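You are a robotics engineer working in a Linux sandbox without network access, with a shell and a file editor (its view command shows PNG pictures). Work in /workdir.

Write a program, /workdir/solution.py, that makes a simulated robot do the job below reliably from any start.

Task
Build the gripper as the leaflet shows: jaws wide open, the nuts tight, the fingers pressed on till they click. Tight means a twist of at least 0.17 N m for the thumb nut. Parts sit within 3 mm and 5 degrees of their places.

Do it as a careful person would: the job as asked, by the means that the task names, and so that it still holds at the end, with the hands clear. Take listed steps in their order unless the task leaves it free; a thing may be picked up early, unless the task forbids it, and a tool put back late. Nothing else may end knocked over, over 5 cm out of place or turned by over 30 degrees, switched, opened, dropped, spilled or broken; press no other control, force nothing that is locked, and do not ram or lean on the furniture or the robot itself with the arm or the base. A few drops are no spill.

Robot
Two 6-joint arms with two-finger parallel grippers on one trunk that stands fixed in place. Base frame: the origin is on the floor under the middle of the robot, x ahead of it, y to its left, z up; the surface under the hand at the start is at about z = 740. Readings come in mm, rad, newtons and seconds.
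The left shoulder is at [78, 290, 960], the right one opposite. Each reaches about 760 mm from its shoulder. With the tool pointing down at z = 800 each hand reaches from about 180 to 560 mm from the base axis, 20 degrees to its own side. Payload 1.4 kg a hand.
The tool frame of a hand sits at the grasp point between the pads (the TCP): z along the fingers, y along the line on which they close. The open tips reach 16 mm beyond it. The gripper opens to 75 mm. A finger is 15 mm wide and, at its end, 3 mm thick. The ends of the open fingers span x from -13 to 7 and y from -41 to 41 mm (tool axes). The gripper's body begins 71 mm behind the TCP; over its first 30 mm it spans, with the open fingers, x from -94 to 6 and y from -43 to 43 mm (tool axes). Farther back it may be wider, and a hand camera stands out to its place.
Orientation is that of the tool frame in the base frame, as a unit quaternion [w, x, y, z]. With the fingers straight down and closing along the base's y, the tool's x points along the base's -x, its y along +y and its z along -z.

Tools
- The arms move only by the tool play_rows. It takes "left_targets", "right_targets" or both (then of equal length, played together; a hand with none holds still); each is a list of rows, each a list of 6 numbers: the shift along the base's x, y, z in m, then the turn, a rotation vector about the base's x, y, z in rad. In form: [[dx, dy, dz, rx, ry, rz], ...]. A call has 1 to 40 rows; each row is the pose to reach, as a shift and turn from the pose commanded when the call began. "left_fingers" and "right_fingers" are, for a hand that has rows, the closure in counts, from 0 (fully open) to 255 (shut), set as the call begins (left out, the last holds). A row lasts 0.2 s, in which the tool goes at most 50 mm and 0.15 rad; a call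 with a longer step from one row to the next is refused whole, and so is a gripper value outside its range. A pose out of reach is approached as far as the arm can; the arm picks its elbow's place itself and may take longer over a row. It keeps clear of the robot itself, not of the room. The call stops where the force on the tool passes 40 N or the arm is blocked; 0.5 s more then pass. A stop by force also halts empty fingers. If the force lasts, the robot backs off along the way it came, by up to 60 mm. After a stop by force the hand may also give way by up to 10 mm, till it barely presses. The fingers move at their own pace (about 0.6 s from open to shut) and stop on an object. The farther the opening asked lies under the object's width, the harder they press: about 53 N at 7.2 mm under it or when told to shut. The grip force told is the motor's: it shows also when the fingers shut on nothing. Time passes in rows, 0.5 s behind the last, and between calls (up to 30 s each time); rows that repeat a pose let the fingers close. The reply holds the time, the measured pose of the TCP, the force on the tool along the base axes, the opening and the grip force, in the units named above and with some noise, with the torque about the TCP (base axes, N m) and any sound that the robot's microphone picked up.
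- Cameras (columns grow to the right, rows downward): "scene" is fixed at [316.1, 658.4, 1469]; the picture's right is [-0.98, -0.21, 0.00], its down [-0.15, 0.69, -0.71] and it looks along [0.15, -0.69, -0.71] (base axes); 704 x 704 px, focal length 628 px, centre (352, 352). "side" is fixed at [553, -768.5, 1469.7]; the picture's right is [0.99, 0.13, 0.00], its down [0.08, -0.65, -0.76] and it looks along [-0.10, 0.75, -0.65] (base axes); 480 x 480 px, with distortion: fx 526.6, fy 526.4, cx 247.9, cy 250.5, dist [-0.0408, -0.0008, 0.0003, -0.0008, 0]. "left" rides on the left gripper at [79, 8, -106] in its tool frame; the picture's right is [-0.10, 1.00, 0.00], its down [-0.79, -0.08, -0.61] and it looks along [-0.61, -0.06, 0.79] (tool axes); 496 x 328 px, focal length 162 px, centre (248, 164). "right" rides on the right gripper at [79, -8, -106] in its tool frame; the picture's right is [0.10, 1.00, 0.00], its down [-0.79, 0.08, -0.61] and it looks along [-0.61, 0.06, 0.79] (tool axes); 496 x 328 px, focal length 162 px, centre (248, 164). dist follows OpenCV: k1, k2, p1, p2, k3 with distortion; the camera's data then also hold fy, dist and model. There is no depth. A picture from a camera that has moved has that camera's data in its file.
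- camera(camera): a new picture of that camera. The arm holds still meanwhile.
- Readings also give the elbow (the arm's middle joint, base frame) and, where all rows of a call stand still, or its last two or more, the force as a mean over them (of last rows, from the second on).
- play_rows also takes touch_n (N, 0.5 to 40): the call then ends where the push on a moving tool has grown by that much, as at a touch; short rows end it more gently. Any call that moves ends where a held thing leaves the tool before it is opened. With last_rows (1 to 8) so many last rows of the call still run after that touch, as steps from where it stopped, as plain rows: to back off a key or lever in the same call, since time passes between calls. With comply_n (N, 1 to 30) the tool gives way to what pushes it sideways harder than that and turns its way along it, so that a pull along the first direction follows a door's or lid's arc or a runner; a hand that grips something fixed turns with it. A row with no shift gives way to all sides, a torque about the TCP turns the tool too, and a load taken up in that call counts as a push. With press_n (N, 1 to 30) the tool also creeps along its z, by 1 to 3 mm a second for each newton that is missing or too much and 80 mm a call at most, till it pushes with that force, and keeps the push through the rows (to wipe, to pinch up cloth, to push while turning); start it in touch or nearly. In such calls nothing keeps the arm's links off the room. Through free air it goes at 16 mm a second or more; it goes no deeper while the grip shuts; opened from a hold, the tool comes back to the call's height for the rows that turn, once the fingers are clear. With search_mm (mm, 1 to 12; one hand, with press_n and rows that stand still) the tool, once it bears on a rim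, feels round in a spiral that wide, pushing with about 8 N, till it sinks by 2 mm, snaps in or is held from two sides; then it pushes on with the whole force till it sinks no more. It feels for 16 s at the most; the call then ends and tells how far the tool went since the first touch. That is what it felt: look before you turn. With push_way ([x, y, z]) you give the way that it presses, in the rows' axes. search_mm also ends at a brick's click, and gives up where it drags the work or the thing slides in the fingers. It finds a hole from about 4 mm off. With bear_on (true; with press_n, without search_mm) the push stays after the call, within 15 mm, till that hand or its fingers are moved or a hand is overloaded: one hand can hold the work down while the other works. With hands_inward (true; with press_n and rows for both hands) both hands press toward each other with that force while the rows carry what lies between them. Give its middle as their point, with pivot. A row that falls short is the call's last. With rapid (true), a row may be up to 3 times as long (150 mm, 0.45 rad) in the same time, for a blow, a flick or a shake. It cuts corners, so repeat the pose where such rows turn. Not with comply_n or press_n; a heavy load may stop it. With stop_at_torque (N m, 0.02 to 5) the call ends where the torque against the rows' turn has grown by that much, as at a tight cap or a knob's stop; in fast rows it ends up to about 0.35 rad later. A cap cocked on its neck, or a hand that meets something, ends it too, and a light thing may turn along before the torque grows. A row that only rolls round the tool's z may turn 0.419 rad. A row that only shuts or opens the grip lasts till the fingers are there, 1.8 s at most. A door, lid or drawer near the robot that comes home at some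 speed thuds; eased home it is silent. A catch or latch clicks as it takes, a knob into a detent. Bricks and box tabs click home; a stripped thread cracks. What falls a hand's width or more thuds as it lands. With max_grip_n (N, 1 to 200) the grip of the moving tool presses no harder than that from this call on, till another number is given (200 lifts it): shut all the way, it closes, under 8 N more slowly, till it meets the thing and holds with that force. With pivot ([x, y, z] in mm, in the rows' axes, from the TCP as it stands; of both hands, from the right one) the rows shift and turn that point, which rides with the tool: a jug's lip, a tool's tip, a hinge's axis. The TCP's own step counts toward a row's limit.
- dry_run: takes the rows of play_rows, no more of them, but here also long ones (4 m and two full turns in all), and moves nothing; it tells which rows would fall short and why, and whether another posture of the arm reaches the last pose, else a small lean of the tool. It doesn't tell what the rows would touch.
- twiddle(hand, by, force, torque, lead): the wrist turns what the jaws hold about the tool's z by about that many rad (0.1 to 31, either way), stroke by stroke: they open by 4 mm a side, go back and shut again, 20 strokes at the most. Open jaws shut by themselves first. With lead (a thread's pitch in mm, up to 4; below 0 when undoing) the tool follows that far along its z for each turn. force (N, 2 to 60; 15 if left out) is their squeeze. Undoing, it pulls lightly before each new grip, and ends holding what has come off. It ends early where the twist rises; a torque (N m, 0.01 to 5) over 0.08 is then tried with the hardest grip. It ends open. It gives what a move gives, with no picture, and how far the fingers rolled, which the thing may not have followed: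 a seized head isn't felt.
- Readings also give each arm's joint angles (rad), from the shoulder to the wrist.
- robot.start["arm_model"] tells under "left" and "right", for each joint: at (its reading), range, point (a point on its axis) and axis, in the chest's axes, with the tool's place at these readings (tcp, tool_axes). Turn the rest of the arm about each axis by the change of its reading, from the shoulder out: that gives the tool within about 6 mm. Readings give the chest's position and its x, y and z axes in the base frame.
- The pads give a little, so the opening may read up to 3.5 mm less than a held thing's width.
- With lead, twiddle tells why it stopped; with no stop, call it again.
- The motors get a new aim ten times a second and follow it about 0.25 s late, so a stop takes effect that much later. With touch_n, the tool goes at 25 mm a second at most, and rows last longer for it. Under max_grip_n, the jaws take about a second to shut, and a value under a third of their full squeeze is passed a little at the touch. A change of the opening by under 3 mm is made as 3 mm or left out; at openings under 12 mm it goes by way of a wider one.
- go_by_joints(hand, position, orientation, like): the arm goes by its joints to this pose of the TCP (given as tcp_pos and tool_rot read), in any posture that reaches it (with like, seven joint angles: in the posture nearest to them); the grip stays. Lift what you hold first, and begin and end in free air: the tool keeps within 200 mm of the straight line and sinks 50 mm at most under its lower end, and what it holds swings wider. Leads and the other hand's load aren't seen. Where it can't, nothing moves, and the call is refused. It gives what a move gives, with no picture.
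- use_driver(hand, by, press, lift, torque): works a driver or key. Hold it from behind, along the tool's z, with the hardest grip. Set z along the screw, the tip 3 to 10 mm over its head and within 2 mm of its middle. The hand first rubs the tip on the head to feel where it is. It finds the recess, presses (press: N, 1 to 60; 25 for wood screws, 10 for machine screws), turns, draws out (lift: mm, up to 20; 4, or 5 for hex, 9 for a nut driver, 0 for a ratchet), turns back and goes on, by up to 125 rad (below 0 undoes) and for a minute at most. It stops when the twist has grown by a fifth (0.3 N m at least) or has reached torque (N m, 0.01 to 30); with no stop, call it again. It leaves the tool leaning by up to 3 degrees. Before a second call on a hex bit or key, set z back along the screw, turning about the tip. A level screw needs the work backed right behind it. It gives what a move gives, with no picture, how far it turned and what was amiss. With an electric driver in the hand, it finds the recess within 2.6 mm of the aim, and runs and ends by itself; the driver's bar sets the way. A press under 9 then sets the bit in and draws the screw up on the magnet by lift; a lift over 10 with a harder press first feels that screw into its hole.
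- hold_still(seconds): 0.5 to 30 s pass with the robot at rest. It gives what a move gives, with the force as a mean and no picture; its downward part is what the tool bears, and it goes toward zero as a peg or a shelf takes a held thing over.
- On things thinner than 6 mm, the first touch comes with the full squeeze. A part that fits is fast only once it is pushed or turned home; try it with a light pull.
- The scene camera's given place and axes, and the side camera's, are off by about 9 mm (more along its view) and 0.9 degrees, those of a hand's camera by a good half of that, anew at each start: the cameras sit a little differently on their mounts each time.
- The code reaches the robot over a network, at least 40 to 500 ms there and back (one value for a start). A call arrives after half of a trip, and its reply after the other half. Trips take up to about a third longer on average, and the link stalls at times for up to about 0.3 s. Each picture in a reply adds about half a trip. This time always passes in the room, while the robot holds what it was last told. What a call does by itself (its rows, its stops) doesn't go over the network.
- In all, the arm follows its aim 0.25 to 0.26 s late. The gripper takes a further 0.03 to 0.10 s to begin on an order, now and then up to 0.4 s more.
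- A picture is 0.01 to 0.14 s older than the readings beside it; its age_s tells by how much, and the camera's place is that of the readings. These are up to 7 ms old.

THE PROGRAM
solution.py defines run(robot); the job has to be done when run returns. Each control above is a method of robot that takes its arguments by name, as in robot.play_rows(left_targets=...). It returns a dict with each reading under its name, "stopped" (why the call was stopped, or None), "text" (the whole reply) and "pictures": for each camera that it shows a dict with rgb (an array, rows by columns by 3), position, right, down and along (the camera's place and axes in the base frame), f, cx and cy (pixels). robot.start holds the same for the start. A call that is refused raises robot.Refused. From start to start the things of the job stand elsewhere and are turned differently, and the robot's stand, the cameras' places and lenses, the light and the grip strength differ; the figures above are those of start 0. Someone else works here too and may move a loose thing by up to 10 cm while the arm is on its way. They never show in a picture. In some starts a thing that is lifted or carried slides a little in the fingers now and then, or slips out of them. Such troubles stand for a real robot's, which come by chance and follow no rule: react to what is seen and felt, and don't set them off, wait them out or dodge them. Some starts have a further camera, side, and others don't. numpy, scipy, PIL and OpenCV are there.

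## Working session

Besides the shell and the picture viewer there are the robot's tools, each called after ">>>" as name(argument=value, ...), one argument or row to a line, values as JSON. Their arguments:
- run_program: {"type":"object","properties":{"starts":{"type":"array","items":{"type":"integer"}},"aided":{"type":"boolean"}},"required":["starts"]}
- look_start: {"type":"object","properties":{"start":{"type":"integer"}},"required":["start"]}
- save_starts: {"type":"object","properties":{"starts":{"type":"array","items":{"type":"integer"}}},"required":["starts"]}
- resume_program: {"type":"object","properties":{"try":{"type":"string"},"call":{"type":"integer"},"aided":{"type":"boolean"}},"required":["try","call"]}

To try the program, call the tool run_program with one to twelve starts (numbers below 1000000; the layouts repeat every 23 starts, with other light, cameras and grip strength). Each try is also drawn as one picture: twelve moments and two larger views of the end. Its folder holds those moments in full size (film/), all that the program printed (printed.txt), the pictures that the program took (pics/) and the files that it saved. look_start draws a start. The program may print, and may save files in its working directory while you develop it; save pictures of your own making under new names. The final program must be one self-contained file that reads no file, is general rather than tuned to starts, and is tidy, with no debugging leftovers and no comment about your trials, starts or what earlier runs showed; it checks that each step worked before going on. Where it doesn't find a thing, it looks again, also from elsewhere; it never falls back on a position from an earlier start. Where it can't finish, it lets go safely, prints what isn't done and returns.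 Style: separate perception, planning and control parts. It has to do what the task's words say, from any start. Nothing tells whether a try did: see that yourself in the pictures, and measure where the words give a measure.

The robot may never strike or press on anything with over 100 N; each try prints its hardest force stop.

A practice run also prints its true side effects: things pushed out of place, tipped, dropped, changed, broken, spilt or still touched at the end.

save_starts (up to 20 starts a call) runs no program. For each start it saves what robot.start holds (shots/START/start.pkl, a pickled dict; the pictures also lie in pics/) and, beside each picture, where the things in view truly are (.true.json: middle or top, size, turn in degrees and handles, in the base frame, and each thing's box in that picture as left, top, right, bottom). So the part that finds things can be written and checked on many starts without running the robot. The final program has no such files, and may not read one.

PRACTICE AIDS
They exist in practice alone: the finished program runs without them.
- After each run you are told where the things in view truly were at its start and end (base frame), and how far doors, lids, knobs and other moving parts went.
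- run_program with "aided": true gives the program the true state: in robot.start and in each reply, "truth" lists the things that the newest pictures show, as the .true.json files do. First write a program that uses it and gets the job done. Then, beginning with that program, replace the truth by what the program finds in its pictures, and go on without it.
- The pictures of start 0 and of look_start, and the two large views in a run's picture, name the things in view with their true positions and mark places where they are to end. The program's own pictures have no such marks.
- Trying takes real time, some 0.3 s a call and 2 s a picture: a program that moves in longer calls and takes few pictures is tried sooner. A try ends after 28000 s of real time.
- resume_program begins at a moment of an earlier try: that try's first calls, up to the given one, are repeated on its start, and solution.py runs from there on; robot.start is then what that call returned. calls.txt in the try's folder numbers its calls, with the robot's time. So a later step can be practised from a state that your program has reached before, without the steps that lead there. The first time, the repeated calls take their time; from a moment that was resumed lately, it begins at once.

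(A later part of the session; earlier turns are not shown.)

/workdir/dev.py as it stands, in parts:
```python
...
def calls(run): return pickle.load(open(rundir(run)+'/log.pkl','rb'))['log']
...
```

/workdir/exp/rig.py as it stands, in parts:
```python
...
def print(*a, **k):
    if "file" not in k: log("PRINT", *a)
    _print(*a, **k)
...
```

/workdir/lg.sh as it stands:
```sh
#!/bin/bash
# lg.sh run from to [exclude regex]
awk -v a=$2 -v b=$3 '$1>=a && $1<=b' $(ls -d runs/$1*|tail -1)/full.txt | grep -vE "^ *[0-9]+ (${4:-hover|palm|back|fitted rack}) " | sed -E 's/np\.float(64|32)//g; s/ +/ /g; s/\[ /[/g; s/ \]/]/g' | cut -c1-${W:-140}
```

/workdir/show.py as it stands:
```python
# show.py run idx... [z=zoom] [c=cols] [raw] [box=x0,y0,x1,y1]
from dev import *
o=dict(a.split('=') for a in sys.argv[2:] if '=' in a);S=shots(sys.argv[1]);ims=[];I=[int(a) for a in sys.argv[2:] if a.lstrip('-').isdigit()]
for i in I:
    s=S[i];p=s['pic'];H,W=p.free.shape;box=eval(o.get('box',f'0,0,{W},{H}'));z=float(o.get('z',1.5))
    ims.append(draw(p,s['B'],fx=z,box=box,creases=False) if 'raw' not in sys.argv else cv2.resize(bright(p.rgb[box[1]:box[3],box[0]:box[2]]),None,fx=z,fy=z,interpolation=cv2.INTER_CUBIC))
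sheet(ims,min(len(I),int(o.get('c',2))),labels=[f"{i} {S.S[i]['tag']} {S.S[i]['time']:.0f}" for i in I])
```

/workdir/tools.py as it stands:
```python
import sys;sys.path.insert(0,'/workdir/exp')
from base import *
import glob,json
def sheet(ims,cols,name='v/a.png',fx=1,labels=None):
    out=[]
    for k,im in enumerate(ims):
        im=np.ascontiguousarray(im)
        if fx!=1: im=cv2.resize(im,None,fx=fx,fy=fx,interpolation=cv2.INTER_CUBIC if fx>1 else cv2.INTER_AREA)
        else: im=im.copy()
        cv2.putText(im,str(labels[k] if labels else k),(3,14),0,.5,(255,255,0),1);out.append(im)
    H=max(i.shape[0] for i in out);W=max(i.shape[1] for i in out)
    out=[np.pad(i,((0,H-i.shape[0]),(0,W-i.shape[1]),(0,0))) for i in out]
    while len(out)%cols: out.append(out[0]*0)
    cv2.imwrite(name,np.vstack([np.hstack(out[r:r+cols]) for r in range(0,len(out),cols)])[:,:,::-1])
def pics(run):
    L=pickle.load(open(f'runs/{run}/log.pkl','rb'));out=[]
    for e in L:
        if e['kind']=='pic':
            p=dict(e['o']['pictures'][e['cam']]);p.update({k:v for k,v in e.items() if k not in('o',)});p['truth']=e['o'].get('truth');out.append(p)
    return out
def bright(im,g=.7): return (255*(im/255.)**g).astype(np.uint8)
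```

View /workdir/v/a.png

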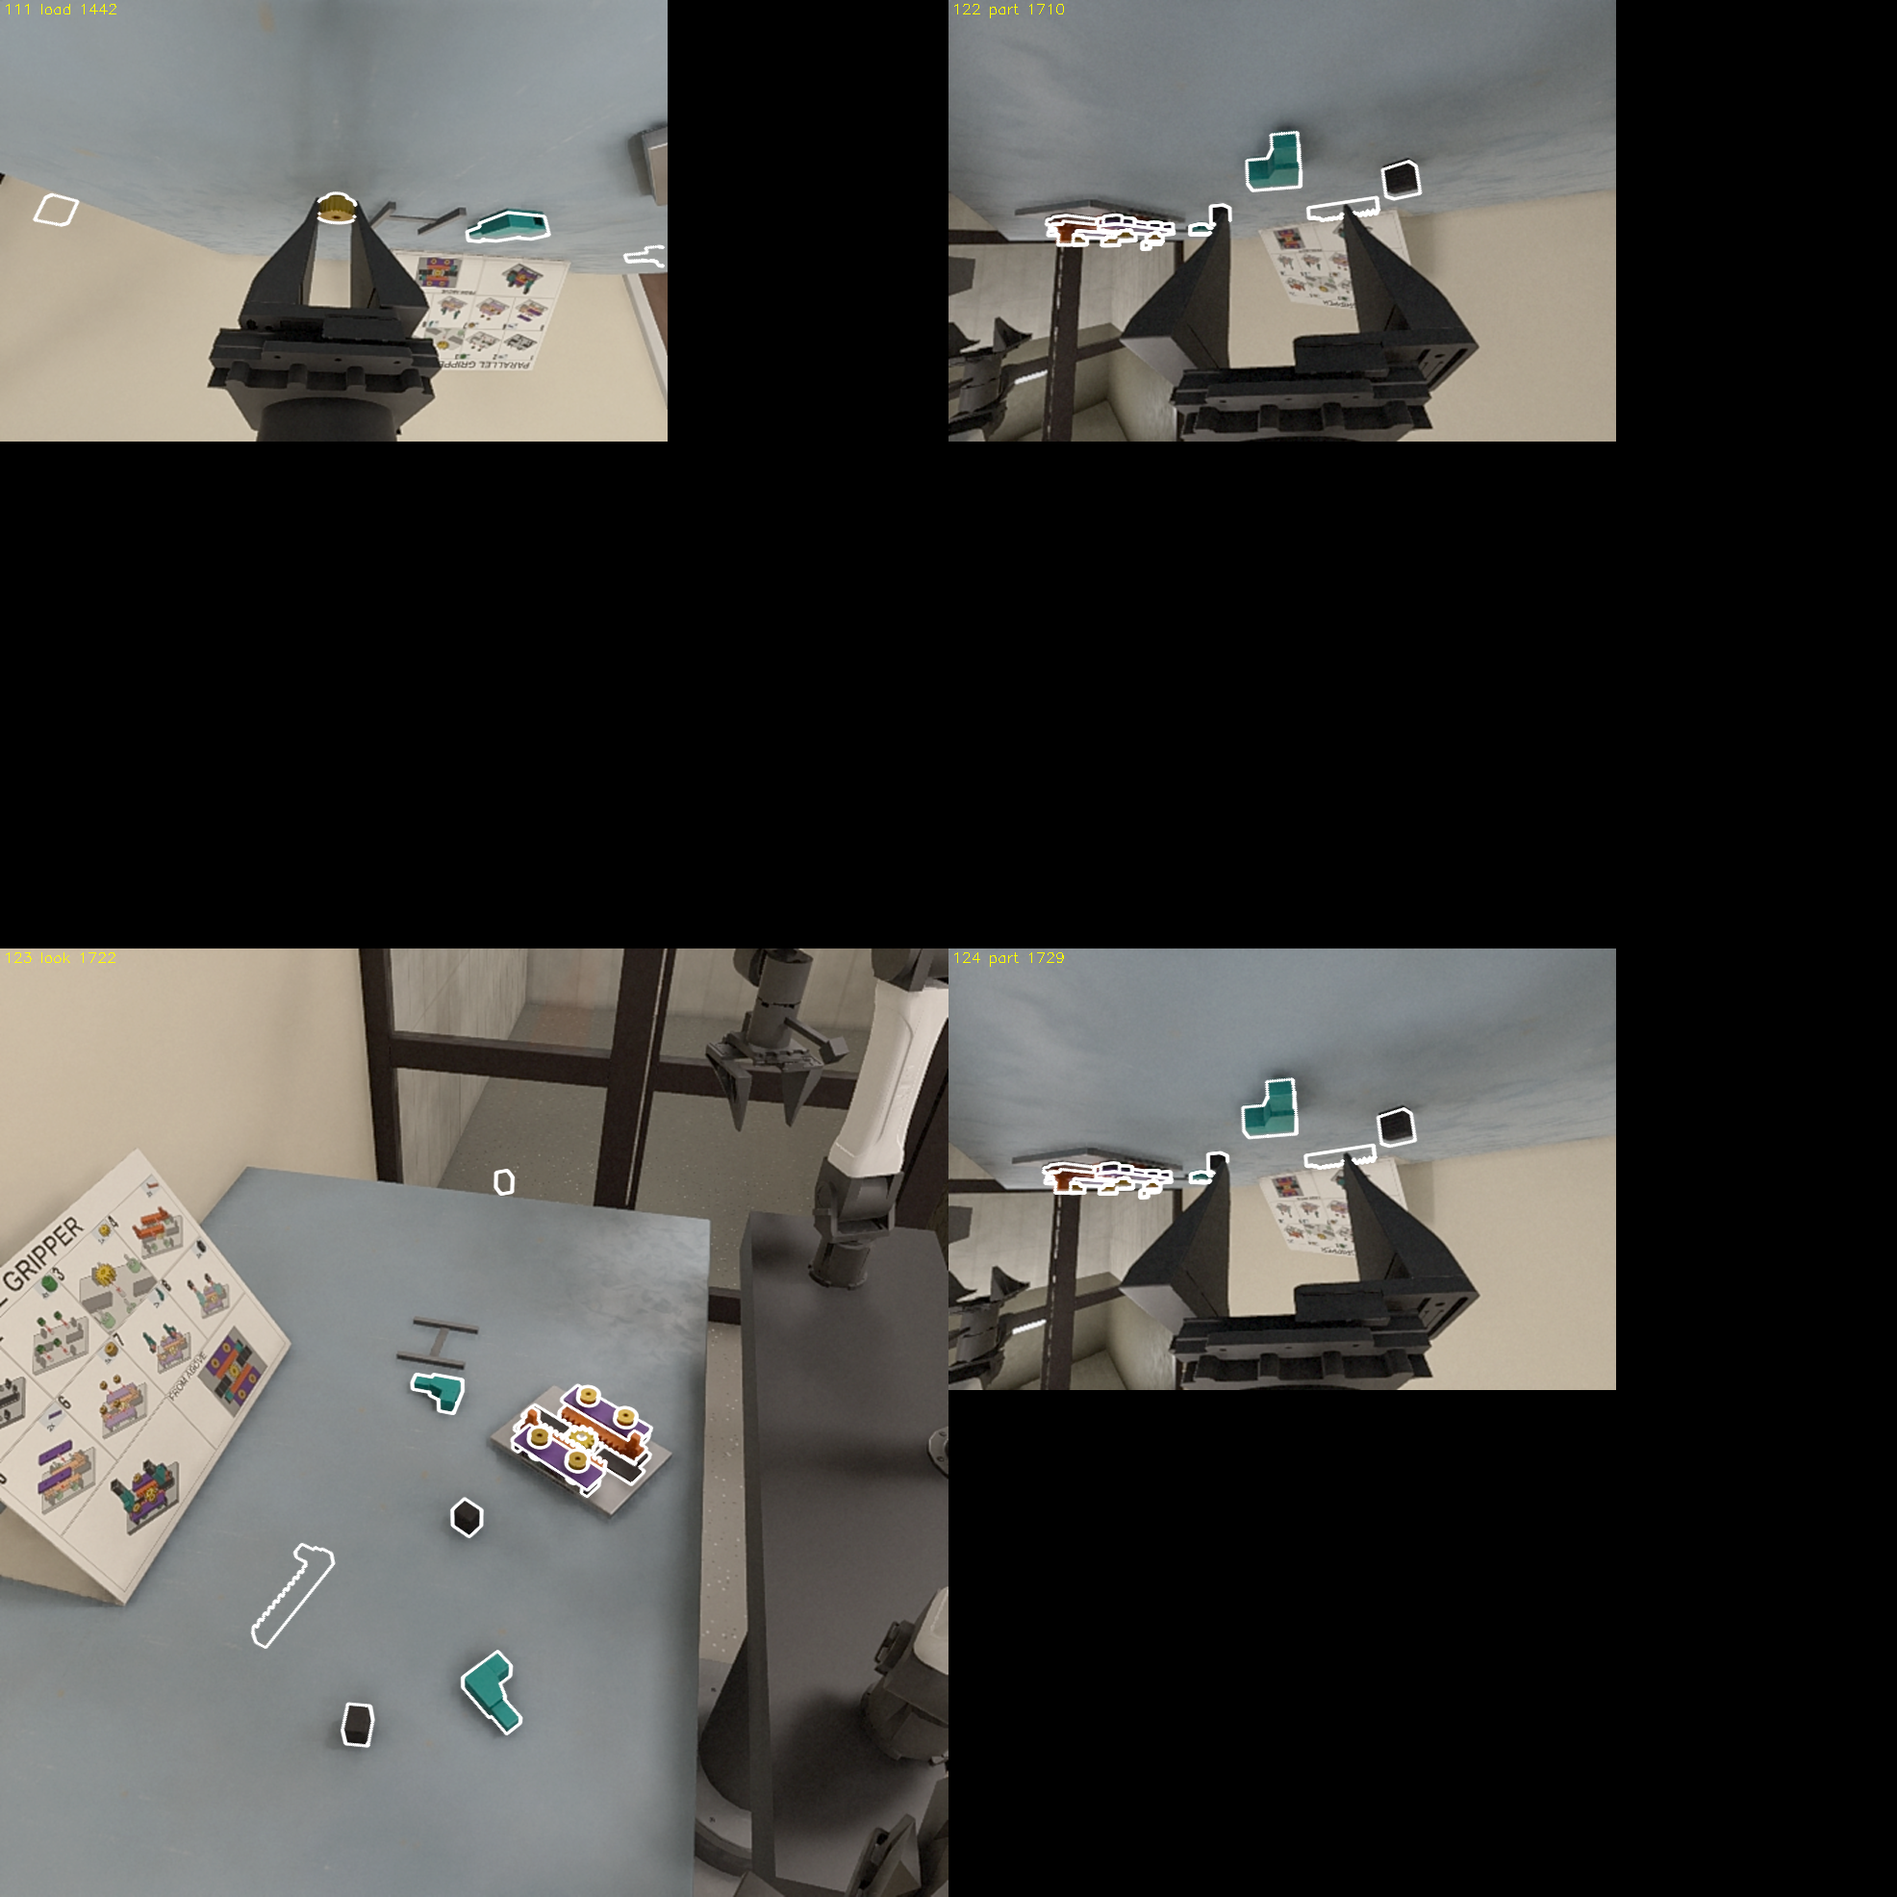

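```bash
cd /workdir && grep -nE "PRINT|REPLAN|STOP|==" runs/018_start3/full.txt | sed -E 's/ +/ /g' | cut -c1-110; echo; grep -nE "PRINT|REPLAN|STOP|==" runs/018_start7/full.txt | sed -E 's/ +/ /g'| cut -c1-110; grep -E "found (rack|pad)" runs/018_start0/full.txt
```

```text
53: 84 == wheel right 0.03 tilt [0, 0] 20 [360.8 -96. 740. ] [313.1 25. 752. ]
69: 120 == wheel right 0.21 tilt [5, 5] 20 [470.6 -7.4 740. ] [289.1 73.3 752. ]
85: 152 == wheel right 0.68 tilt [5, 5] 20 [528.6 -56.2 740. ] [395.9 63. 752. ]
101: 191 == wheel right 2.96 tilt [30, 30] 20 [ 655. -193.1 740. ] [373.3 111.7 752. ]
118: 224 == pinion right 6.65 tilt [45, 45] 34 [676. -49.7 740. ] [ 395. -175. 740.]
132: 265 == pinion right 0.07 tilt [0, 0] 34 [ 402.7 -171.6 740. ] [342.4 68. 752. ]
149: 296 == rack left 0.03 tilt [0, 0] 9.6 [372.1 434.2 740. ] [368.2 70.5 752. ]
168: 332 == rack left 2.07 tilt [15, 15] 11.6 [614.6 253.6 740. ] [440. 350. 740.]
185: 372 == rack left 0.05 tilt [0, 0] 9.6 [440.8 351.5 740. ] [317.5 64.9 752. ]
213: 411 == keeper right 0.96 tilt [0, 0] 31 [ 490.3 -179.3 749. ] [300.1 47.7 764.7]
232: 449 == keeper right 1.36 tilt [10, 10] 31 [ 556.5 -192.6 749. ] [384.1 86.3 764.7]
236: 456 REPLAN
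238: 456 PRINT Trouble with the keeper: the keeper cannot be reached
245: 468 == keeper right 1.46 tilt [10, 10] 31 [ 565.9 -190.7 749. ] [384.1 86.3 764.7]
285: 526 == nut right 0.01 tilt [0, 0] 24 [ 251.4 -151.5 740. ] [289. 72.2 770.7]
297: 557 PRINT Trouble with the nut: the palm is not seen
304: 583 == nut right 0.0 tilt [0, 0] 24 [ 440. -294.8 740. ] [289. 72.2 770.7]
365: 852 STOP 281 play_rows stopped in row 21 (left hand): the torque grew by the amount asked; the commanded 
375: 871 == nut left 1.98 tilt [0, 0] 24 [256.8 -80.3 740. ] [395.8 61.2 770.7]
379: 878 PRINT Trouble with the nut: the nut is not where it was
385: 887 == nut left 0.0 tilt [0, 0] 24 [265.3 -75.8 740. ] [395.8 61.2 770.7]
425: 938 PRINT Trouble with the nut: the nut did not enter
433: 955 == nut left 0.0 tilt [0, 0] 24 [408.1 170.8 740. ] [395.4 61.7 770.7]
488:1195 STOP 385 play_rows stopped in row 21 (left hand): the torque grew by the amount asked; the commanded 
498:1215 == nut right 0.0 tilt [0, 0] 24 [ 486.8 -379.5 740. ] [311.3 23.1 770.7]
506:1244 PRINT Trouble with the nut: the palm is not seen
513:1270 == nut right 0.0 tilt [0, 0] 24 [ 440. -295. 740.] [311.3 23.1 770.7]
521:1288 PRINT Trouble with the nut: the palm is not seen
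530:1314 == nut right 0.0 tilt [0, 0] 24 [ 440.1 -294.6 740. ] [311.3 23.1 770.7]
598:1605 STOP 501 play_rows stopped in row 21 (left hand): the torque grew by the amount asked; the commanded 
608:1623 == nut right 1.83 tilt [20, 20] 24 [ 606.7 -384. 740. ] [470. -10. 740.]
619:1658 == nut left 0.26 tilt [0, 0] 24 [469. -11.1 740. ] [372.6 111.3 770.7]
662:1738 PRINT Trouble with the nut: the nut did not enter
663:1744 PRINT Not done: nut, finger, pad

52: 84 == palm right 0.13 tilt [0, 0] 8 [ 505.8 -119.6 740. ] [330. 40. 740.]
85: 188 == wheel right 0.0 tilt [0, 0] 20 [ 434.6 -424.9 740. ] [315.7 -16.7 752. ]
101: 220 == wheel right 0.02 tilt [0, 0] 20 [ 433.9 -506.6 740. ] [292.1 73.1 752. ]
117: 254 == wheel right 0.09 tilt [5, 5] 20 [ 529.8 -455.6 740. ] [367.3 -2. 752. ]
133: 287 == wheel right 2.0 tilt [25, 25] 20 [603.4 -87.9 740. ] [344.2 87.9 752. ]
137: 293 REPLAN
139: 293 == wheel right 2.89 tilt [30, 30] 20 [618.2 -77.3 740. ] [344.2 87.9 752. ]
155: 324 == pinion right 1.3 tilt [20, 20] 34 [ 591.5 -458.4 740. ] [329.5 35.4 752. ]
171: 356 == rack left 0.06 tilt [0, 0] 9.6 [296.6 175.1 740. ] [331.7 61. 752. ]
227: 408 PRINT Trouble with the rack: the rack did not enter
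234: 425 == rack left 0.15 tilt [0, 0] 9.6 [362.7 183.5 740. ] [324.5 22. 752. ]
253: 451 == rack left 1.2 tilt [15, 15] 9.6 [501.4 139.7 740. ] [335.8 -27.8 752. ]
276: 498 == keeper right 0.9 tilt [0, 0] 31 [ 500.7 -318.7 749. ] [361.3 -40.7 764.7]
294: 542 == keeper right 1.23 tilt [0, 0] 31 [ 573. -314.3 749. ] [310.8 40.2 764.7]
315: 585 == nut right 0.02 tilt [0, 0] 24 [ 248.8 -475.2 740. ] [334.3 -53.2 770.7]
321: 603 STOP 231 play_rows stopped in row 11 (right hand): the held thing left the tool; the commanded pose i
322: 603 PRINT Trouble with the nut: the nut slipped out
329: 611 == nut right 22.94 tilt [10, 10] 24 [ 214.6 -373.7 752. ] [ 440. -301.9 752. ]
334: 622 REPLAN
336: 622 == nut right 4.03 tilt [30, 30] 24 [ 199.6 -356.6 740. ] [ 395. -175. 740.]
350: 658 == nut right 0.0 tilt [0, 0] 24 [ 397.2 -174.6 740. ] [334.3 -53.2 770.7]
397: 710 PRINT Trouble with the nut: the nut did not enter
404: 729 == nut right 0.0 tilt [0, 0] 24 [ 440.4 -294.8 740. ] [334.6 -51.6 770.7]
450: 772 PRINT Trouble with the nut: the nut did not enter
457: 791 == nut right 0.0 tilt [0, 0] 24 [ 439.8 -294.5 740. ] [287.2 28.3 770.7]
481: 846 PRINT Trouble with the nut: the jaws did not shut on the nut
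491: 869 PRINT Trouble with the nut: the jaws did not shut on the nut
501: 893 PRINT Trouble with the nut: the jaws did not shut on the nut
511: 917 PRINT Trouble with the nut: the jaws did not shut on the nut
521: 940 PRINT Trouble with the nut: the jaws did not shut on the nut
531: 963 PRINT Trouble with the nut: the jaws did not shut on the nut
541: 987 PRINT Trouble with the nut: the jaws did not shut on the nut
551:1011 PRINT Trouble with the nut: the jaws did not shut on the nut
552:1016 PRINT Not done: nut, finger, pad
  75 found rack 0 [558.8 259.3 757.4] 0
  75 found rack 0 [578.4 192.9 757.4] 0
  75 found pad 0 [498.  344.9 753.8] 0
  75 found pad 0 [466.2  97.5 753.8] 0
 390 found rack 1 [610.4 228.3 752. ] 0
 644 found pad 0 [ 567.3 -612.5  753.8] 0
```

```bash
cd /workdir && ./lg.sh 018_start3 545 560 'hover|back'; ./lg.sh 018_start3 895 940 'hover|back|slid.'; ./lg.sh 018_start3 1240 1246 'hover|back'; echo; ./lg.sh 018_start7 675 712 'hover|back|slid.';  ./lg.sh 018_start7 805 850 'hover|fitted rack'
```

```text
 545 landed 0.16 [4.7 1.2 -0.] [-0.2 0.3 11.1]
 548 landed 0.15 [2. 0.8 -0.] [0.1 -1.3 10.1]
 550 closed 22.4 24
 557 pic 53 nopalm
 557 PRINT Trouble with the nut: the palm is not seen
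 557 -- checkpoint 210 ['nut'] cpu 56
 897 pic 66 part
 897 part nut 0.74 90 [-0.9 -3.4 0.4 -0. 0.1 -0.]
 902 landed 2.25 [-0.43 0.42 -0.] [-1. 1.1 8.1]
 904 closed 22.6 24
 912 palm left 0.67 291 [0.02 -0.17 -0.31 0.34 0.15 -0.1]
 912 load 0.91 56 [-0.17 0.03 0. 0.01 -0.39 0.]
 912 pic 67 both
 916 peck [1.1 1.2 8.2 0.5 0.1 0.] [-0.4 0.8 5.5]
 916 palm left 0.67 281 [0.04 -0.27 -0.73 0.24 0.04 -0.09]
 916 load 0.84 57 [-0.08 0.09 0. 0.02 -0.37 0.]
 916 pic 68 both
 916 seen [1.2 1.2 8.7 0.3 0. 0.]
 920 peck [1.7 0.1 8.5 0.4 0. 0.1] [0.1 0.8 6.8]
 920 palm left 0.68 284 [-0.02 0.25 -0.75 0.39 0.01 -0.13]
 920 load 0.75 57 [-0. 0.05 0.02 0.01 -0.13 0.]
 920 pic 69 both
 920 seen [1.9 -0.3 8.7 0.2 0. 0.1]
 925 peck [1.9 -0.1 8.6 0.5 0.1 0.1] [-1.4 0.4 5.6]
 925 palm left 0.68 287 [0.04 0.18 -0.78 0.42 -0.13 0.11]
 925 load 0.79 63 [-0.04 0.04 0.02 0.01 -0.12 0.]
 925 pic 70 both
 925 seen [1.8 0.1 8.8 0.3 0.1 -0.2]
 929 peck [1.3 1.5 8.7 0.6 0.3 0.1] [0. 1.5 7.5]
 929 palm left 0.67 285 [-0.2 0.36 -0.8 0.34 -0.03 -0.13]
 929 load 0.8 65 [-0.06 0. 0.01 0.01 -0.15 0.]
 929 pic 71 both
 929 seen [1.8 1. 8.7 0.6 0.1 0.3]
 933 peck [2.8 0.7 8.7 0.5 0.1 -0.1] [-0.8 1.4 6.2]
 933 palm left 0.7 281 [0.11 0.27 -0.73 0.31 -0.1 -0.06]
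 933 load 0.83 60 [0.02 -0.02 -0. 0.01 -0.02 0.]
 933 pic 72 both
 933 seen [2.5 0.8 8.7 0.6 0.2 -0.2]
 938 peck [0.6 1. 8.7 0.4 0.1 0.] [-0.3 0.8 6.2]
 938 palm left 0.69 281 [-0.29 -0.05 -0.8 0.33 -0.01 -0.08]
 938 load 0.78 65 [-0.02 0.02 0.03 0.01 -0.06 0.]
 938 pic 73 both
 938 seen [1. 1.3 8.8 0.3 0. 0.]
 938 PRINT Trouble with the nut: the nut did not enter
 938 -- checkpoint 317 ['nut'] cpu 91
1244 pic 84 nopalm
1244 PRINT Trouble with the nut: the palm is not seen
1244 -- checkpoint 406 ['nut'] cpu 107

 678 palm right 0.73 149 [-1.7 0.1 -1.6 0.1 0.3 0.3]
 678 load 0.77 66 [0.14 -0.06 0.11 0.01 0.06 -0.]
 678 pic 67 both
 688 peck [-1.2 0.9 8.9 -0.5 0. 0.2] [-1.8 -0.4 6.4]
 688 palm right 0.72 149 [-1.4 0.5 -1.7 0.2 0.3 0.3]
 688 load 0.35 66 [-0.15 -0.01 0.02 0.02 -0.07 -0.]
 688 pic 68 both
 688 seen [-1.1 0.4 9.2 -0.6 0. 0.1]
 692 peck [-1.5 -0.3 9.2 -0.5 0.1 -0.1] [-1.9 -1.1 6.4]
 692 palm right 0.68 152 [-1.1 0.5 -1.4 0.3 0.4 0.3]
 692 load 0.33 66 [-0.12 -0.06 0.03 0.01 -0.03 -0.]
 692 pic 69 both
 692 seen [-1.5 -0.3 9.2 -0.6 0. -0.1]
 697 peck [0.2 -0.9 9.3 -0.5 0.1 0.2] [-1.1 0.9 5.4]
 697 palm right 0.75 152 [-1.1 0.5 -1.3 0.2 0.4 0.3]
 697 load 0.38 66 [-0.27 -0.05 0.04 0.01 -0.05 -0.]
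 697 pic 70 both
 697 seen [0.3 -1. 9.2 -0.4 0.1 0.1]
 701 peck [-1.3 1.1 9.1 -0.4 0. 0.1] [-0.7 -0.4 5.8]
 701 palm right 0.72 146 [-0.9 0.2 -1.3 0.2 0.4 0.2]
 701 load 0.4 65 [0.11 0.02 0.01 0.03 -0.26 0.]
 701 pic 71 both
 701 seen [-1.2 1.4 9.2 -0.4 0.1 0.2]
 706 peck [-0.2 0.7 9.3 -0.2 -0. -0.] [-1.2 -1.2 5.3]
 706 palm right 0.78 151 [-0.7 0.2 -1.2 0.2 0.4 0.3]
 706 load 0.53 66 [-0.08 -0.02 0.03 0.03 -0.2 -0.]
 706 pic 72 both
 706 seen [-0.4 0.7 9.2 -0.1 0. -0.1]
 710 peck [-1. -0.7 9.3 -0.4 0.1 -0.3] [-1.3 -0.8 5.2]
 710 palm right 0.67 151 [-0.47 0.48 -0.87 0.33 0.45 0.33]
 710 load 0.36 66 [-0.07 -0.09 0.05 0.01 -0.19 -0.]
 710 pic 73 both
 710 seen [-1.3 -0.9 9.2 -0.6 0. -0.3]
 710 PRINT Trouble with the nut: the nut did not enter
 710 -- checkpoint 270 ['nut'] cpu 65
 809 palm right 0.84 243 [0.7 0.1 1.2 0.6 -0.3 0.1]
 809 load 0.67 54 [0.68 0.02 0.15 0.01 0.15 0.]
 809 slid? 0.89 56 [-2.1 -0.1 4.7 -0. 3.6 -0.]
 809 pic 85 both
 814 peck [0.11 -0.18 -0.25 0.13 0.06 -0.15] [0. -0.1 0.4]
 820 first turn [-2. -1.7 -4.3 0. 0.6 162.3] [1.5 2.5 2.9] [0.05 -0.01 0.02]
 825 palm right 0.7 143 [0.44 -0.39 -0.12 0.5 -0.32 -0.1]
 825 fitted nut 0.58 90 1.0 0.65 [-1.6 0.3 -1.2 -0.1 -0.5 -0.]
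 825 pic 86 verify
 825 -- checkpoint 316 ['nut'] cpu 71
 839 palm left 0.92 249 [-2.4 -1. 0. 0.1 0.2 -0.4]
 839 pic 87 screw
 839 fitted nut 0.59 90 1.0 0.6 [-0.36 -0.86 -0.85 0.23 -0.1 0.]
 843 back [0.16 0.02 -0.42 0.09 0.12 -0.09]
 846 PRINT Trouble with the nut: the jaws did not shut on the nut
 846 -- checkpoint 322 ['nut'] cpu 72
```

```bash
cd /workdir && python3 show.py 018_start3 53 68 84 z=2.2 c=3 box=110,20,390,200 raw && cp v/a.png v/b.png && python3 show.py 018_start7 67 69 85 z=2.2 c=3 box=110,20,390,200 raw && cp v/a.png v/c.png && python3 show.py 018_start3 53 68 84 z=2.2 c=3 box=110,20,390,200 && cp v/a.png v/d.png && python3 show.py 018_start7 67 69 85 z=2.2 c=3 box=110,20,390,200 && python3 -c "
import cv2,numpy as np
cv2.imwrite('v/a.png',np.vstack([cv2.imread(f'v/{k}.png') for k in 'bdca']))"
```

```text
(no output)
```

View /workdir/v/a.png

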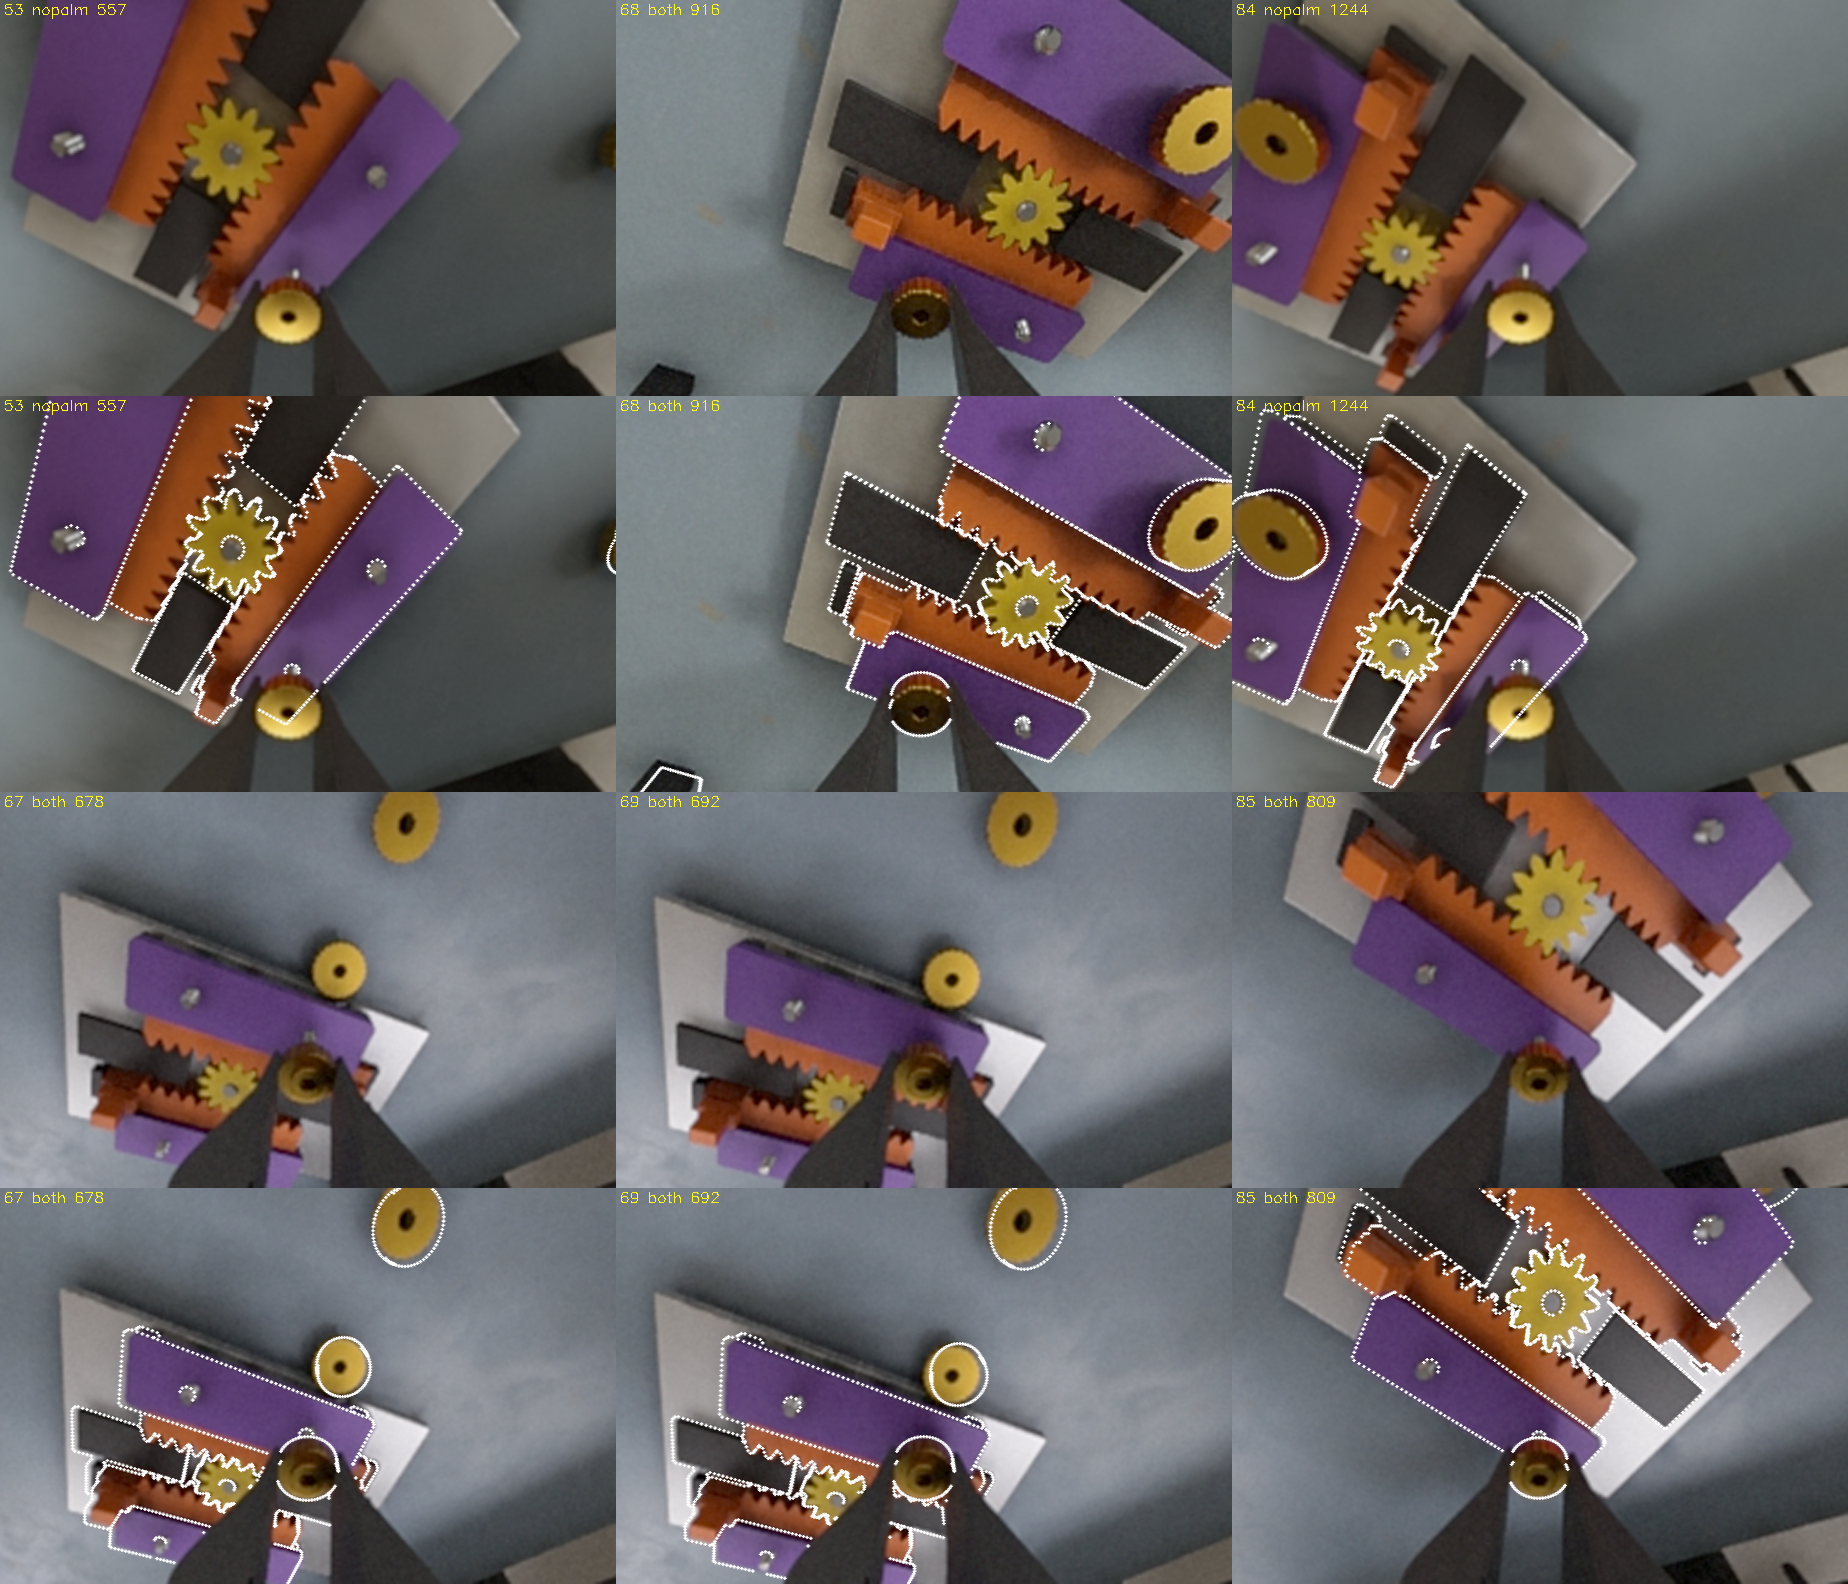

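```bash
cd /workdir && ./lg.sh 018_start7 356 450 'hover|back|slid.|load|pic|rack'; ./lg.sh 018_start3 449 470 'hover|back'; ./lg.sh 018_start0 380 400 'hover|back'
```

```text
 356 palm right 0.93 802 [0.94 0.18 0.39 0.57 -0.01 0.02]
 356 fitted pinion 0.83 223 0.92 1.0 [0.15 -0.01 -0.03 0.01 0.01 -0.12]
 356 -- checkpoint 136 ['rack'] cpu 30
 356 == rack left 0.06 tilt [0, 0] 9.6 [296.6 175.1 740.] [331.7 61. 752.]
 369 found keeper 1 [500.7 -318.7 752.] 1
 369 part rack 0.95 251 [-4.9 1.6 -0.4 -0.1 0. -1.1]
 373 landed 13.65 [0.3 -0. 1.3] [-0.1 -0.6 0.5]
 375 closed 9.2 9.6
 381 palm left 0.94 694 [-0.23 0.22 -0.55 0.01 0.25 -0.04]
 381 fitted pinion 0.94 278 0.92 1.0 [-0.03 -0.07 -0.02 0.01 -0. -0.26]
 386 peck [3. 26.4 29.5 3.6 0.1 -2.1] [2.7 5. 12.3]
 386 palm left 0.96 650 [-0.7 -2.1 -1.9 -0.1 0.5 0.1]
 386 fitted pinion 0.9 319 0.91 1.0 [-0.05 -0.09 -0.02 0.01 -0. -0.52]
 386 seen [3.9 31. 30.3 3.7 -0.4 -2.7]
 390 peck [-1.7 20.7 30.3 2.2 1. -1.8] [2.8 3.9 12.9]
 390 palm left 0.95 614 [-0.2 0.3 -1.4 0.1 0.6 -0.1]
 390 fitted pinion 0.91 312 0.91 1.0 [-0.05 -0.15 -0.03 0.01 -0. -0.57]
 390 seen [4.5 28.5 29.7 2.2 1. -6.5]
 394 peck [-0.5 21.2 29.4 2.5 1. -2.1] [2.2 4.1 11.2]
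 394 palm left 0.94 628 [-0.2 0.1 -1.4 -0.2 0.5 -0.1]
 394 fitted pinion 0.91 316 0.91 1.0 [-0.01 -0.16 -0.02 0.01 -0. -0.43]
 394 seen [4.6 28.4 29.7 2.9 0.9 -6.2]
 399 peck [-0.3 24.9 29.4 3. 0.7 -2.] [2.3 5.1 13.2]
 399 palm left 0.94 632 [-0.2 0.3 -1.5 -0. 0.6 -0.1]
 399 fitted pinion 0.89 316 0.91 1.0 [-0.03 -0.16 -0.03 0.01 -0. -0.43]
 399 seen [4.2 29.5 29.9 2.9 0.8 -4.8]
 404 peck [-1.1 21.7 29.8 2.3 1.2 -2.] [1.5 5.2 12.5]
 404 palm left 0.94 618 [-0.1 0.3 -1.3 0.1 0.5 -0.1]
 404 fitted pinion 0.93 313 0.91 1.0 [0.01 -0.17 -0.03 0.02 0. -0.47]
 404 seen [4.3 28.6 29.7 2.4 1.2 -6.1]
 408 peck [3.2 29.8 29.6 4.2 0.2 -2.5] [1.8 6.6 13.5]
 408 palm left 0.95 667 [-0.4 -0.3 -1.4 -0.1 0.7 -0.1]
 408 fitted pinion 0.88 322 0.91 1.0 [0.04 -0.18 -0.02 0.01 0. -0.49]
 408 seen [3.8 30.8 29.6 4.4 0.1 -2.7]
 408 PRINT Trouble with the rack: the rack did not enter
 408 -- checkpoint 156 ['rack'] cpu 34
 421 put [-2.3 -1.5 0.3 -0.7 0.6 -0.1] [0.4 0.3 3.1]
 425 -- checkpoint 163 ['rack'] cpu 35
 425 == rack left 0.15 tilt [0, 0] 9.6 [362.7 183.5 740.] [324.5 22. 752.]
 428 part rack 0.95 324 [1.3 -0.1 -1. 0.1 0.1 0.2]
 433 landed 15.22 [0.51 -0.46 -0.22] [-0.6 -0.1 0.9]
 434 closed 9.2 9.6
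 440 palm left 0.89 617 [1.8 1.2 0.1 0.4 0.2 0.1]
 440 fitted pinion 0.84 193 0.76 0.98 [-0.06 -0.23 -0.06 0.02 -0.01 -0.43]
 444 peck [-0.8 1. 0.3 0.4 0.1 0.1] [0. 0.1 0.7]
 446 lowered 6 [-1.3 0.8 -0.7 0.5 0.2 0.1] [-1.3 1.2 7.1]
 449 palm right 0.77 483 [-0.8 -0.54 0.6 0.32 0.19 -0.05]
 449 fitted rack 0.7 204 0.97 0.99 [-0.29 -0.11 0.07 0.02 -0.06 -0.17]
 449 fitted rack 0.6 174 0.72 0.93 [0.56 0.44 0.05 -0.05 0.02 0.13]
 449 fitted keeper 0.9 156 0.96 1.0 [0.2 -0.63 0.93 -0.05 -0.63 -0.02]
 449 pic 42 verify
 449 -- checkpoint 171 ['keeper'] cpu 38
 449 == keeper right 1.36 tilt [10, 10] 31 [556.5 -192.6 749.] [384.1 86.3 764.7]
 456 pic 43 part
 456 part keeper 0.93 146 [1.5 1.9 -4.6 -0.8 0.2 -0.4]
 456 REPLAN
 456 -- checkpoint 173 ['keeper'] cpu 40
 456 PRINT Trouble with the keeper: the keeper cannot be reached
 456 -- checkpoint 173 ['keeper'] cpu 41
 468 missed rack [595.1 239.6 752.] 0.0 268 ((1.0), (0.0))
 468 missed nut [265.9 -83.6 747.] 0.71 100 (0.0, 0.0)
 468 pic 44 look
 468 inventory {'wheel': 0, 'pinion': 0, 'rack': 1, 'keeper': 1, 'nut': 5, 'finger': 2, 'pad': 2}
 468 -- checkpoint 177 ['keeper'] cpu 43
 468 == keeper right 1.46 tilt [10, 10] 31 [565.9 -190.7 749.] [384.1 86.3 764.7]
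 380 lowered 6 [0.45 -0.74 -0.9 -0.09 -0.22 0.15] [-0.6 -0.1 11.]
 384 palm right 0.96 571 [-1.5 0.2 0.3 -0. -0.3 -0.2]
 384 fitted wheel 0.92 96 0.73 0.97 [0.12 -0.18 0.22 -0.07 0.32 -0.]
 384 pic 56 verify
 384 -- checkpoint 173 ['wheel'] cpu 32
 384 == wheel right 2.84 tilt [25, 25] 20 [605.4 -74.1 740.] [344.5 -95.1 752.]
 390 found rack 1 [610.4 228.3 752.] 0
 390 pic 57 part
 390 part wheel 0.99 79 [5.1 7.7 0.7 -0. -0. 0.]
 390 REPLAN
 390 -- checkpoint 175 ['wheel'] cpu 33
 390 == wheel right 2.97 tilt [30, 30] 20 [610.5 -66.4 740.] [344.5 -95.1 752.]
 394 pic 58 part
 394 part wheel 0.99 80 [-0.18 0.4 -0.24 0.03 -0.09 -0.]
 399 landed -0.74 [0.62 1. -0.36] [-4.5 -1.8 5.2]
 400 closed 18.8 20
```

```bash
cd /workdir && grep -E " pic " runs/018_start7/full.txt | awk '$1>=356 && $1<=400' | tr '\n' ' '; python3 show.py 018_start7 34 35 36 z=1.25 c=3 && cp v/a.png v/b.png && python3 show.py 018_start0 57 z=1.25 c=1 && cp v/a.png v/c.png && python3 show.py 018_start3 43 65 z=1.25 c=2 && python3 -c "
import cv2,numpy as np
cv2.imwrite('v/a.png',np.vstack([cv2.imread('v/b.png'),np.hstack([cv2.imread('v/c.png'),cv2.imread('v/a.png')])]))"
```

```text
 356 pic 39 verify  369 pic 40 part  381 pic 41 both  386 pic 42 both  390 pic 43 both  394 pic 44 both  399 pic 45 both Traceback (most recent call last):
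  File "<string>", line 3, in <module>
    cv2.imwrite('v/a.png',np.vstack([cv2.imread('v/b.png'),np.hstack([cv2.imread('v/c.png'),cv2.imread('v/a.png')])]))
                                                           ~~~~~~~~~^^^^^^^^^^^^^^^^^^^^^^^^^^^^^^^^^^^^^^^^^^^^^^^
    return _nx.concatenate(arrs, 1, dtype=dtype, casting=casting)
           ~~~~~~~~~~~~~~~^^^^^^^^^^^^^^^^^^^^^^^^^^^^^^^^^^^^^^^
ValueError: all the input array dimensions except for the concatenation axis must match exactly, but along dimension 0, the array at index 0 has size 410 and the array at index 1 has size 880
```

View /workdir/v/a.png

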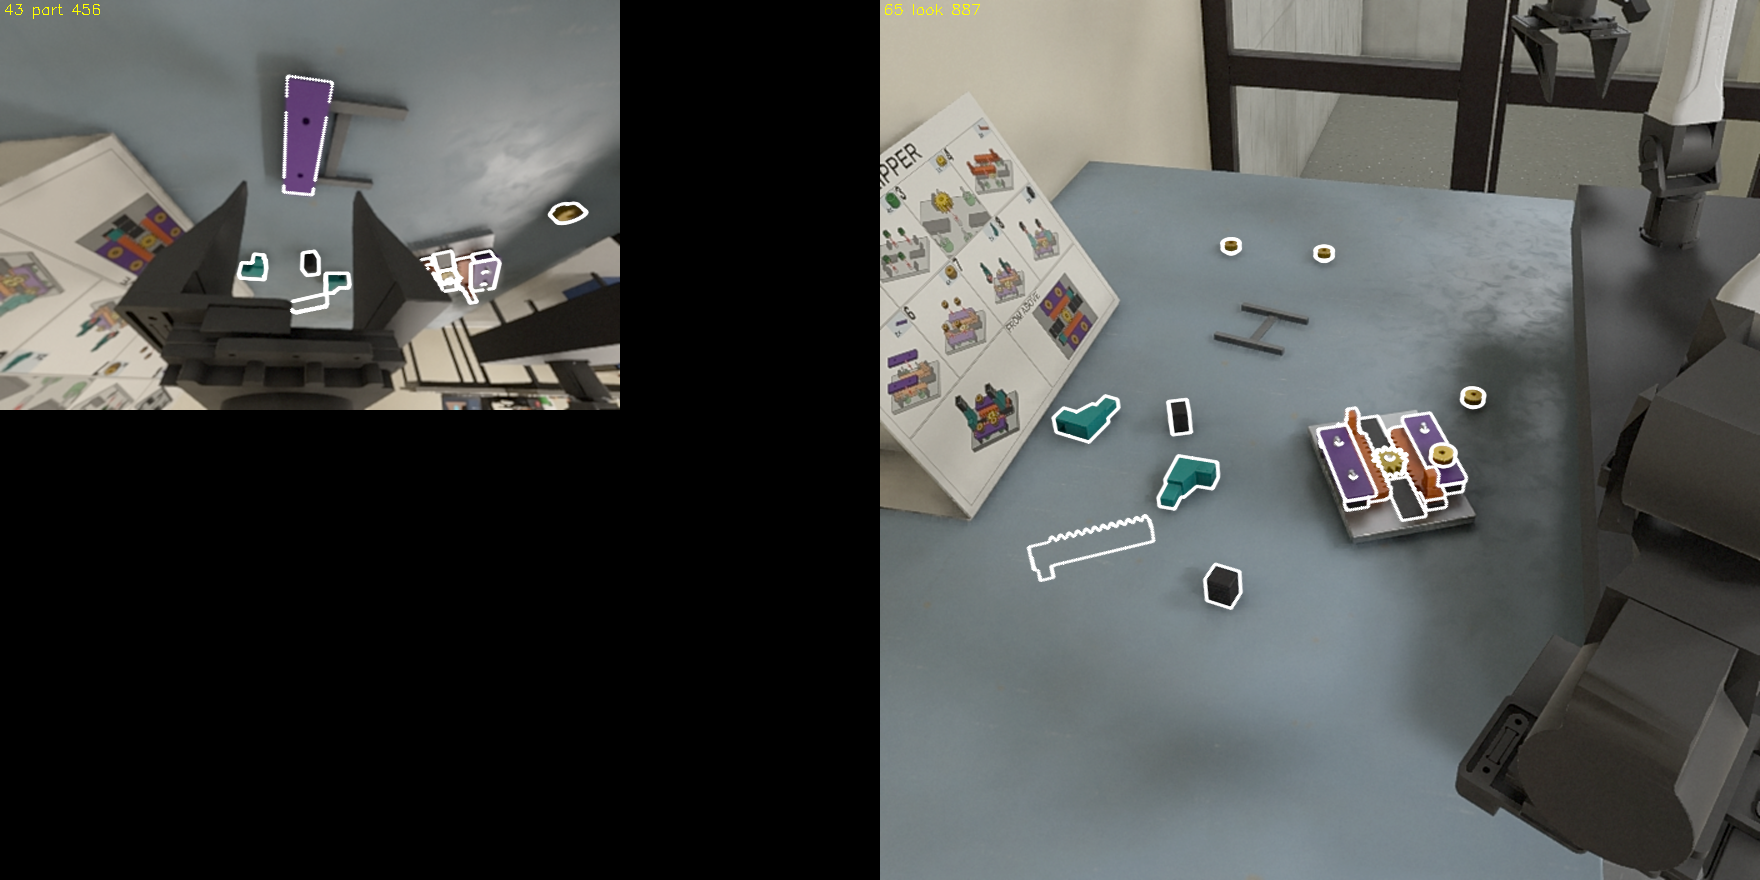

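```bash
cd /workdir && python3 show.py 018_start7 41 42 43 z=2 c=3 box=100,0,400,220 raw && python3 - <<'EOF'
import sys;sys.argv=['']
from dev import *
L=calls('018_start7')
for e in L:
    if 141<=e['n']<=147 and e['name']=='play_rows':
        o=e['o'];h='left'
        print(e['n'],o['time_s'],o[h+'_tcp_pos'],o[h+'_joint angles'],o[h+'_ft_force'],o['left_elbow'],o['text'][:100])
        if e['n'] in (144,145): print(np.array(e['kw']['left_targets'])*1000)
EOF
```

```text
141 374.8 [344.4, 158.4, 770.4] [0.466, 0.581, 0.0, 1.96, 0.564, 1.606, 0.101] [-0.4, 0.1, 0.9] [207.2, 225.9, 1181.0] time_s: 374.8
left_tcp_pos: [344.4, 158.4, 770.4]
left_tool_rot: [0.022, 0.181, 0.983, 0.012]
left_f
142 376.5 [348.8, 156.7, 822.4] [0.466, 0.461, 0.0, 1.899, 0.724, 1.606, 0.099] [-1.1, -0.3, -1.2] [183.0, 238.2, 1196.1] time_s: 376.5
left_tcp_pos: [348.8, 156.7, 822.4]
left_tool_rot: [0.032, 0.182, 0.983, 0.009]
left_f
143 380.8 [366.0, 100.5, 812.3] [0.546, 0.709, 0.0, 1.553, 0.967, 1.676, 0.723] [0.4, 3.8, 7.4] [223.9, 199.9, 1161.1] time_s: 380.8
left_tcp_pos: [366.0, 100.5, 812.3]
left_tool_rot: [-0.004, -0.085, 0.994, 0.068]
left
145 385.5 [378.6, 87.9, 823.9] [0.485, 0.862, 0.0, 1.274, 1.194, 1.503, 0.667] [2.7, 5.0, 12.3] [255.0, 197.0, 1132.0] time_s: 385.5
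left_tcp_pos: [378.6, 87.9, 823.9]
left_tool_rot: [-0.098, -0.093, 0.991, 0.023]
left_
[[ -3.829   5.36   11.489  26.678  70.461   2.145]
 [ -7.658  10.72   22.978  53.356 140.923   4.291]
 [ -1.174  -7.494  33.854 -17.12  213.242  28.856]
 [ -1.174  -7.494  33.854 -17.12  213.242  28.856]
 [ -2.631  -5.284  22.112 -28.114 216.881   6.448]
 [ -2.357  -4.864  16.551 -36.972 221.14    5.579]
 [ -2.076  -4.443  11.    -45.875 225.31    4.709]
 [ -1.787  -4.022   5.457 -54.824 229.388   3.839]
 [ -1.837  -3.994   0.935 -54.824 229.388   3.839]
 [ -1.887  -3.967  -3.588 -54.824 229.388   3.839]
 [ -1.937  -3.939  -8.111 -54.824 229.388   3.839]
 [ -1.937  -3.939  -8.111 -54.824 229.388   3.839]]
147 389.9 [376.0, 78.6, 822.7] [0.494, 0.874, 0.0, 1.265, 1.19, 1.463, 0.682] [2.8, 3.9, 12.9] [256.1, 195.1, 1130.1] time_s: 389.9
left_tcp_pos: [376.0, 78.6, 822.7]
left_tool_rot: [-0.109, -0.099, 0.989, 0.007]
left_
```

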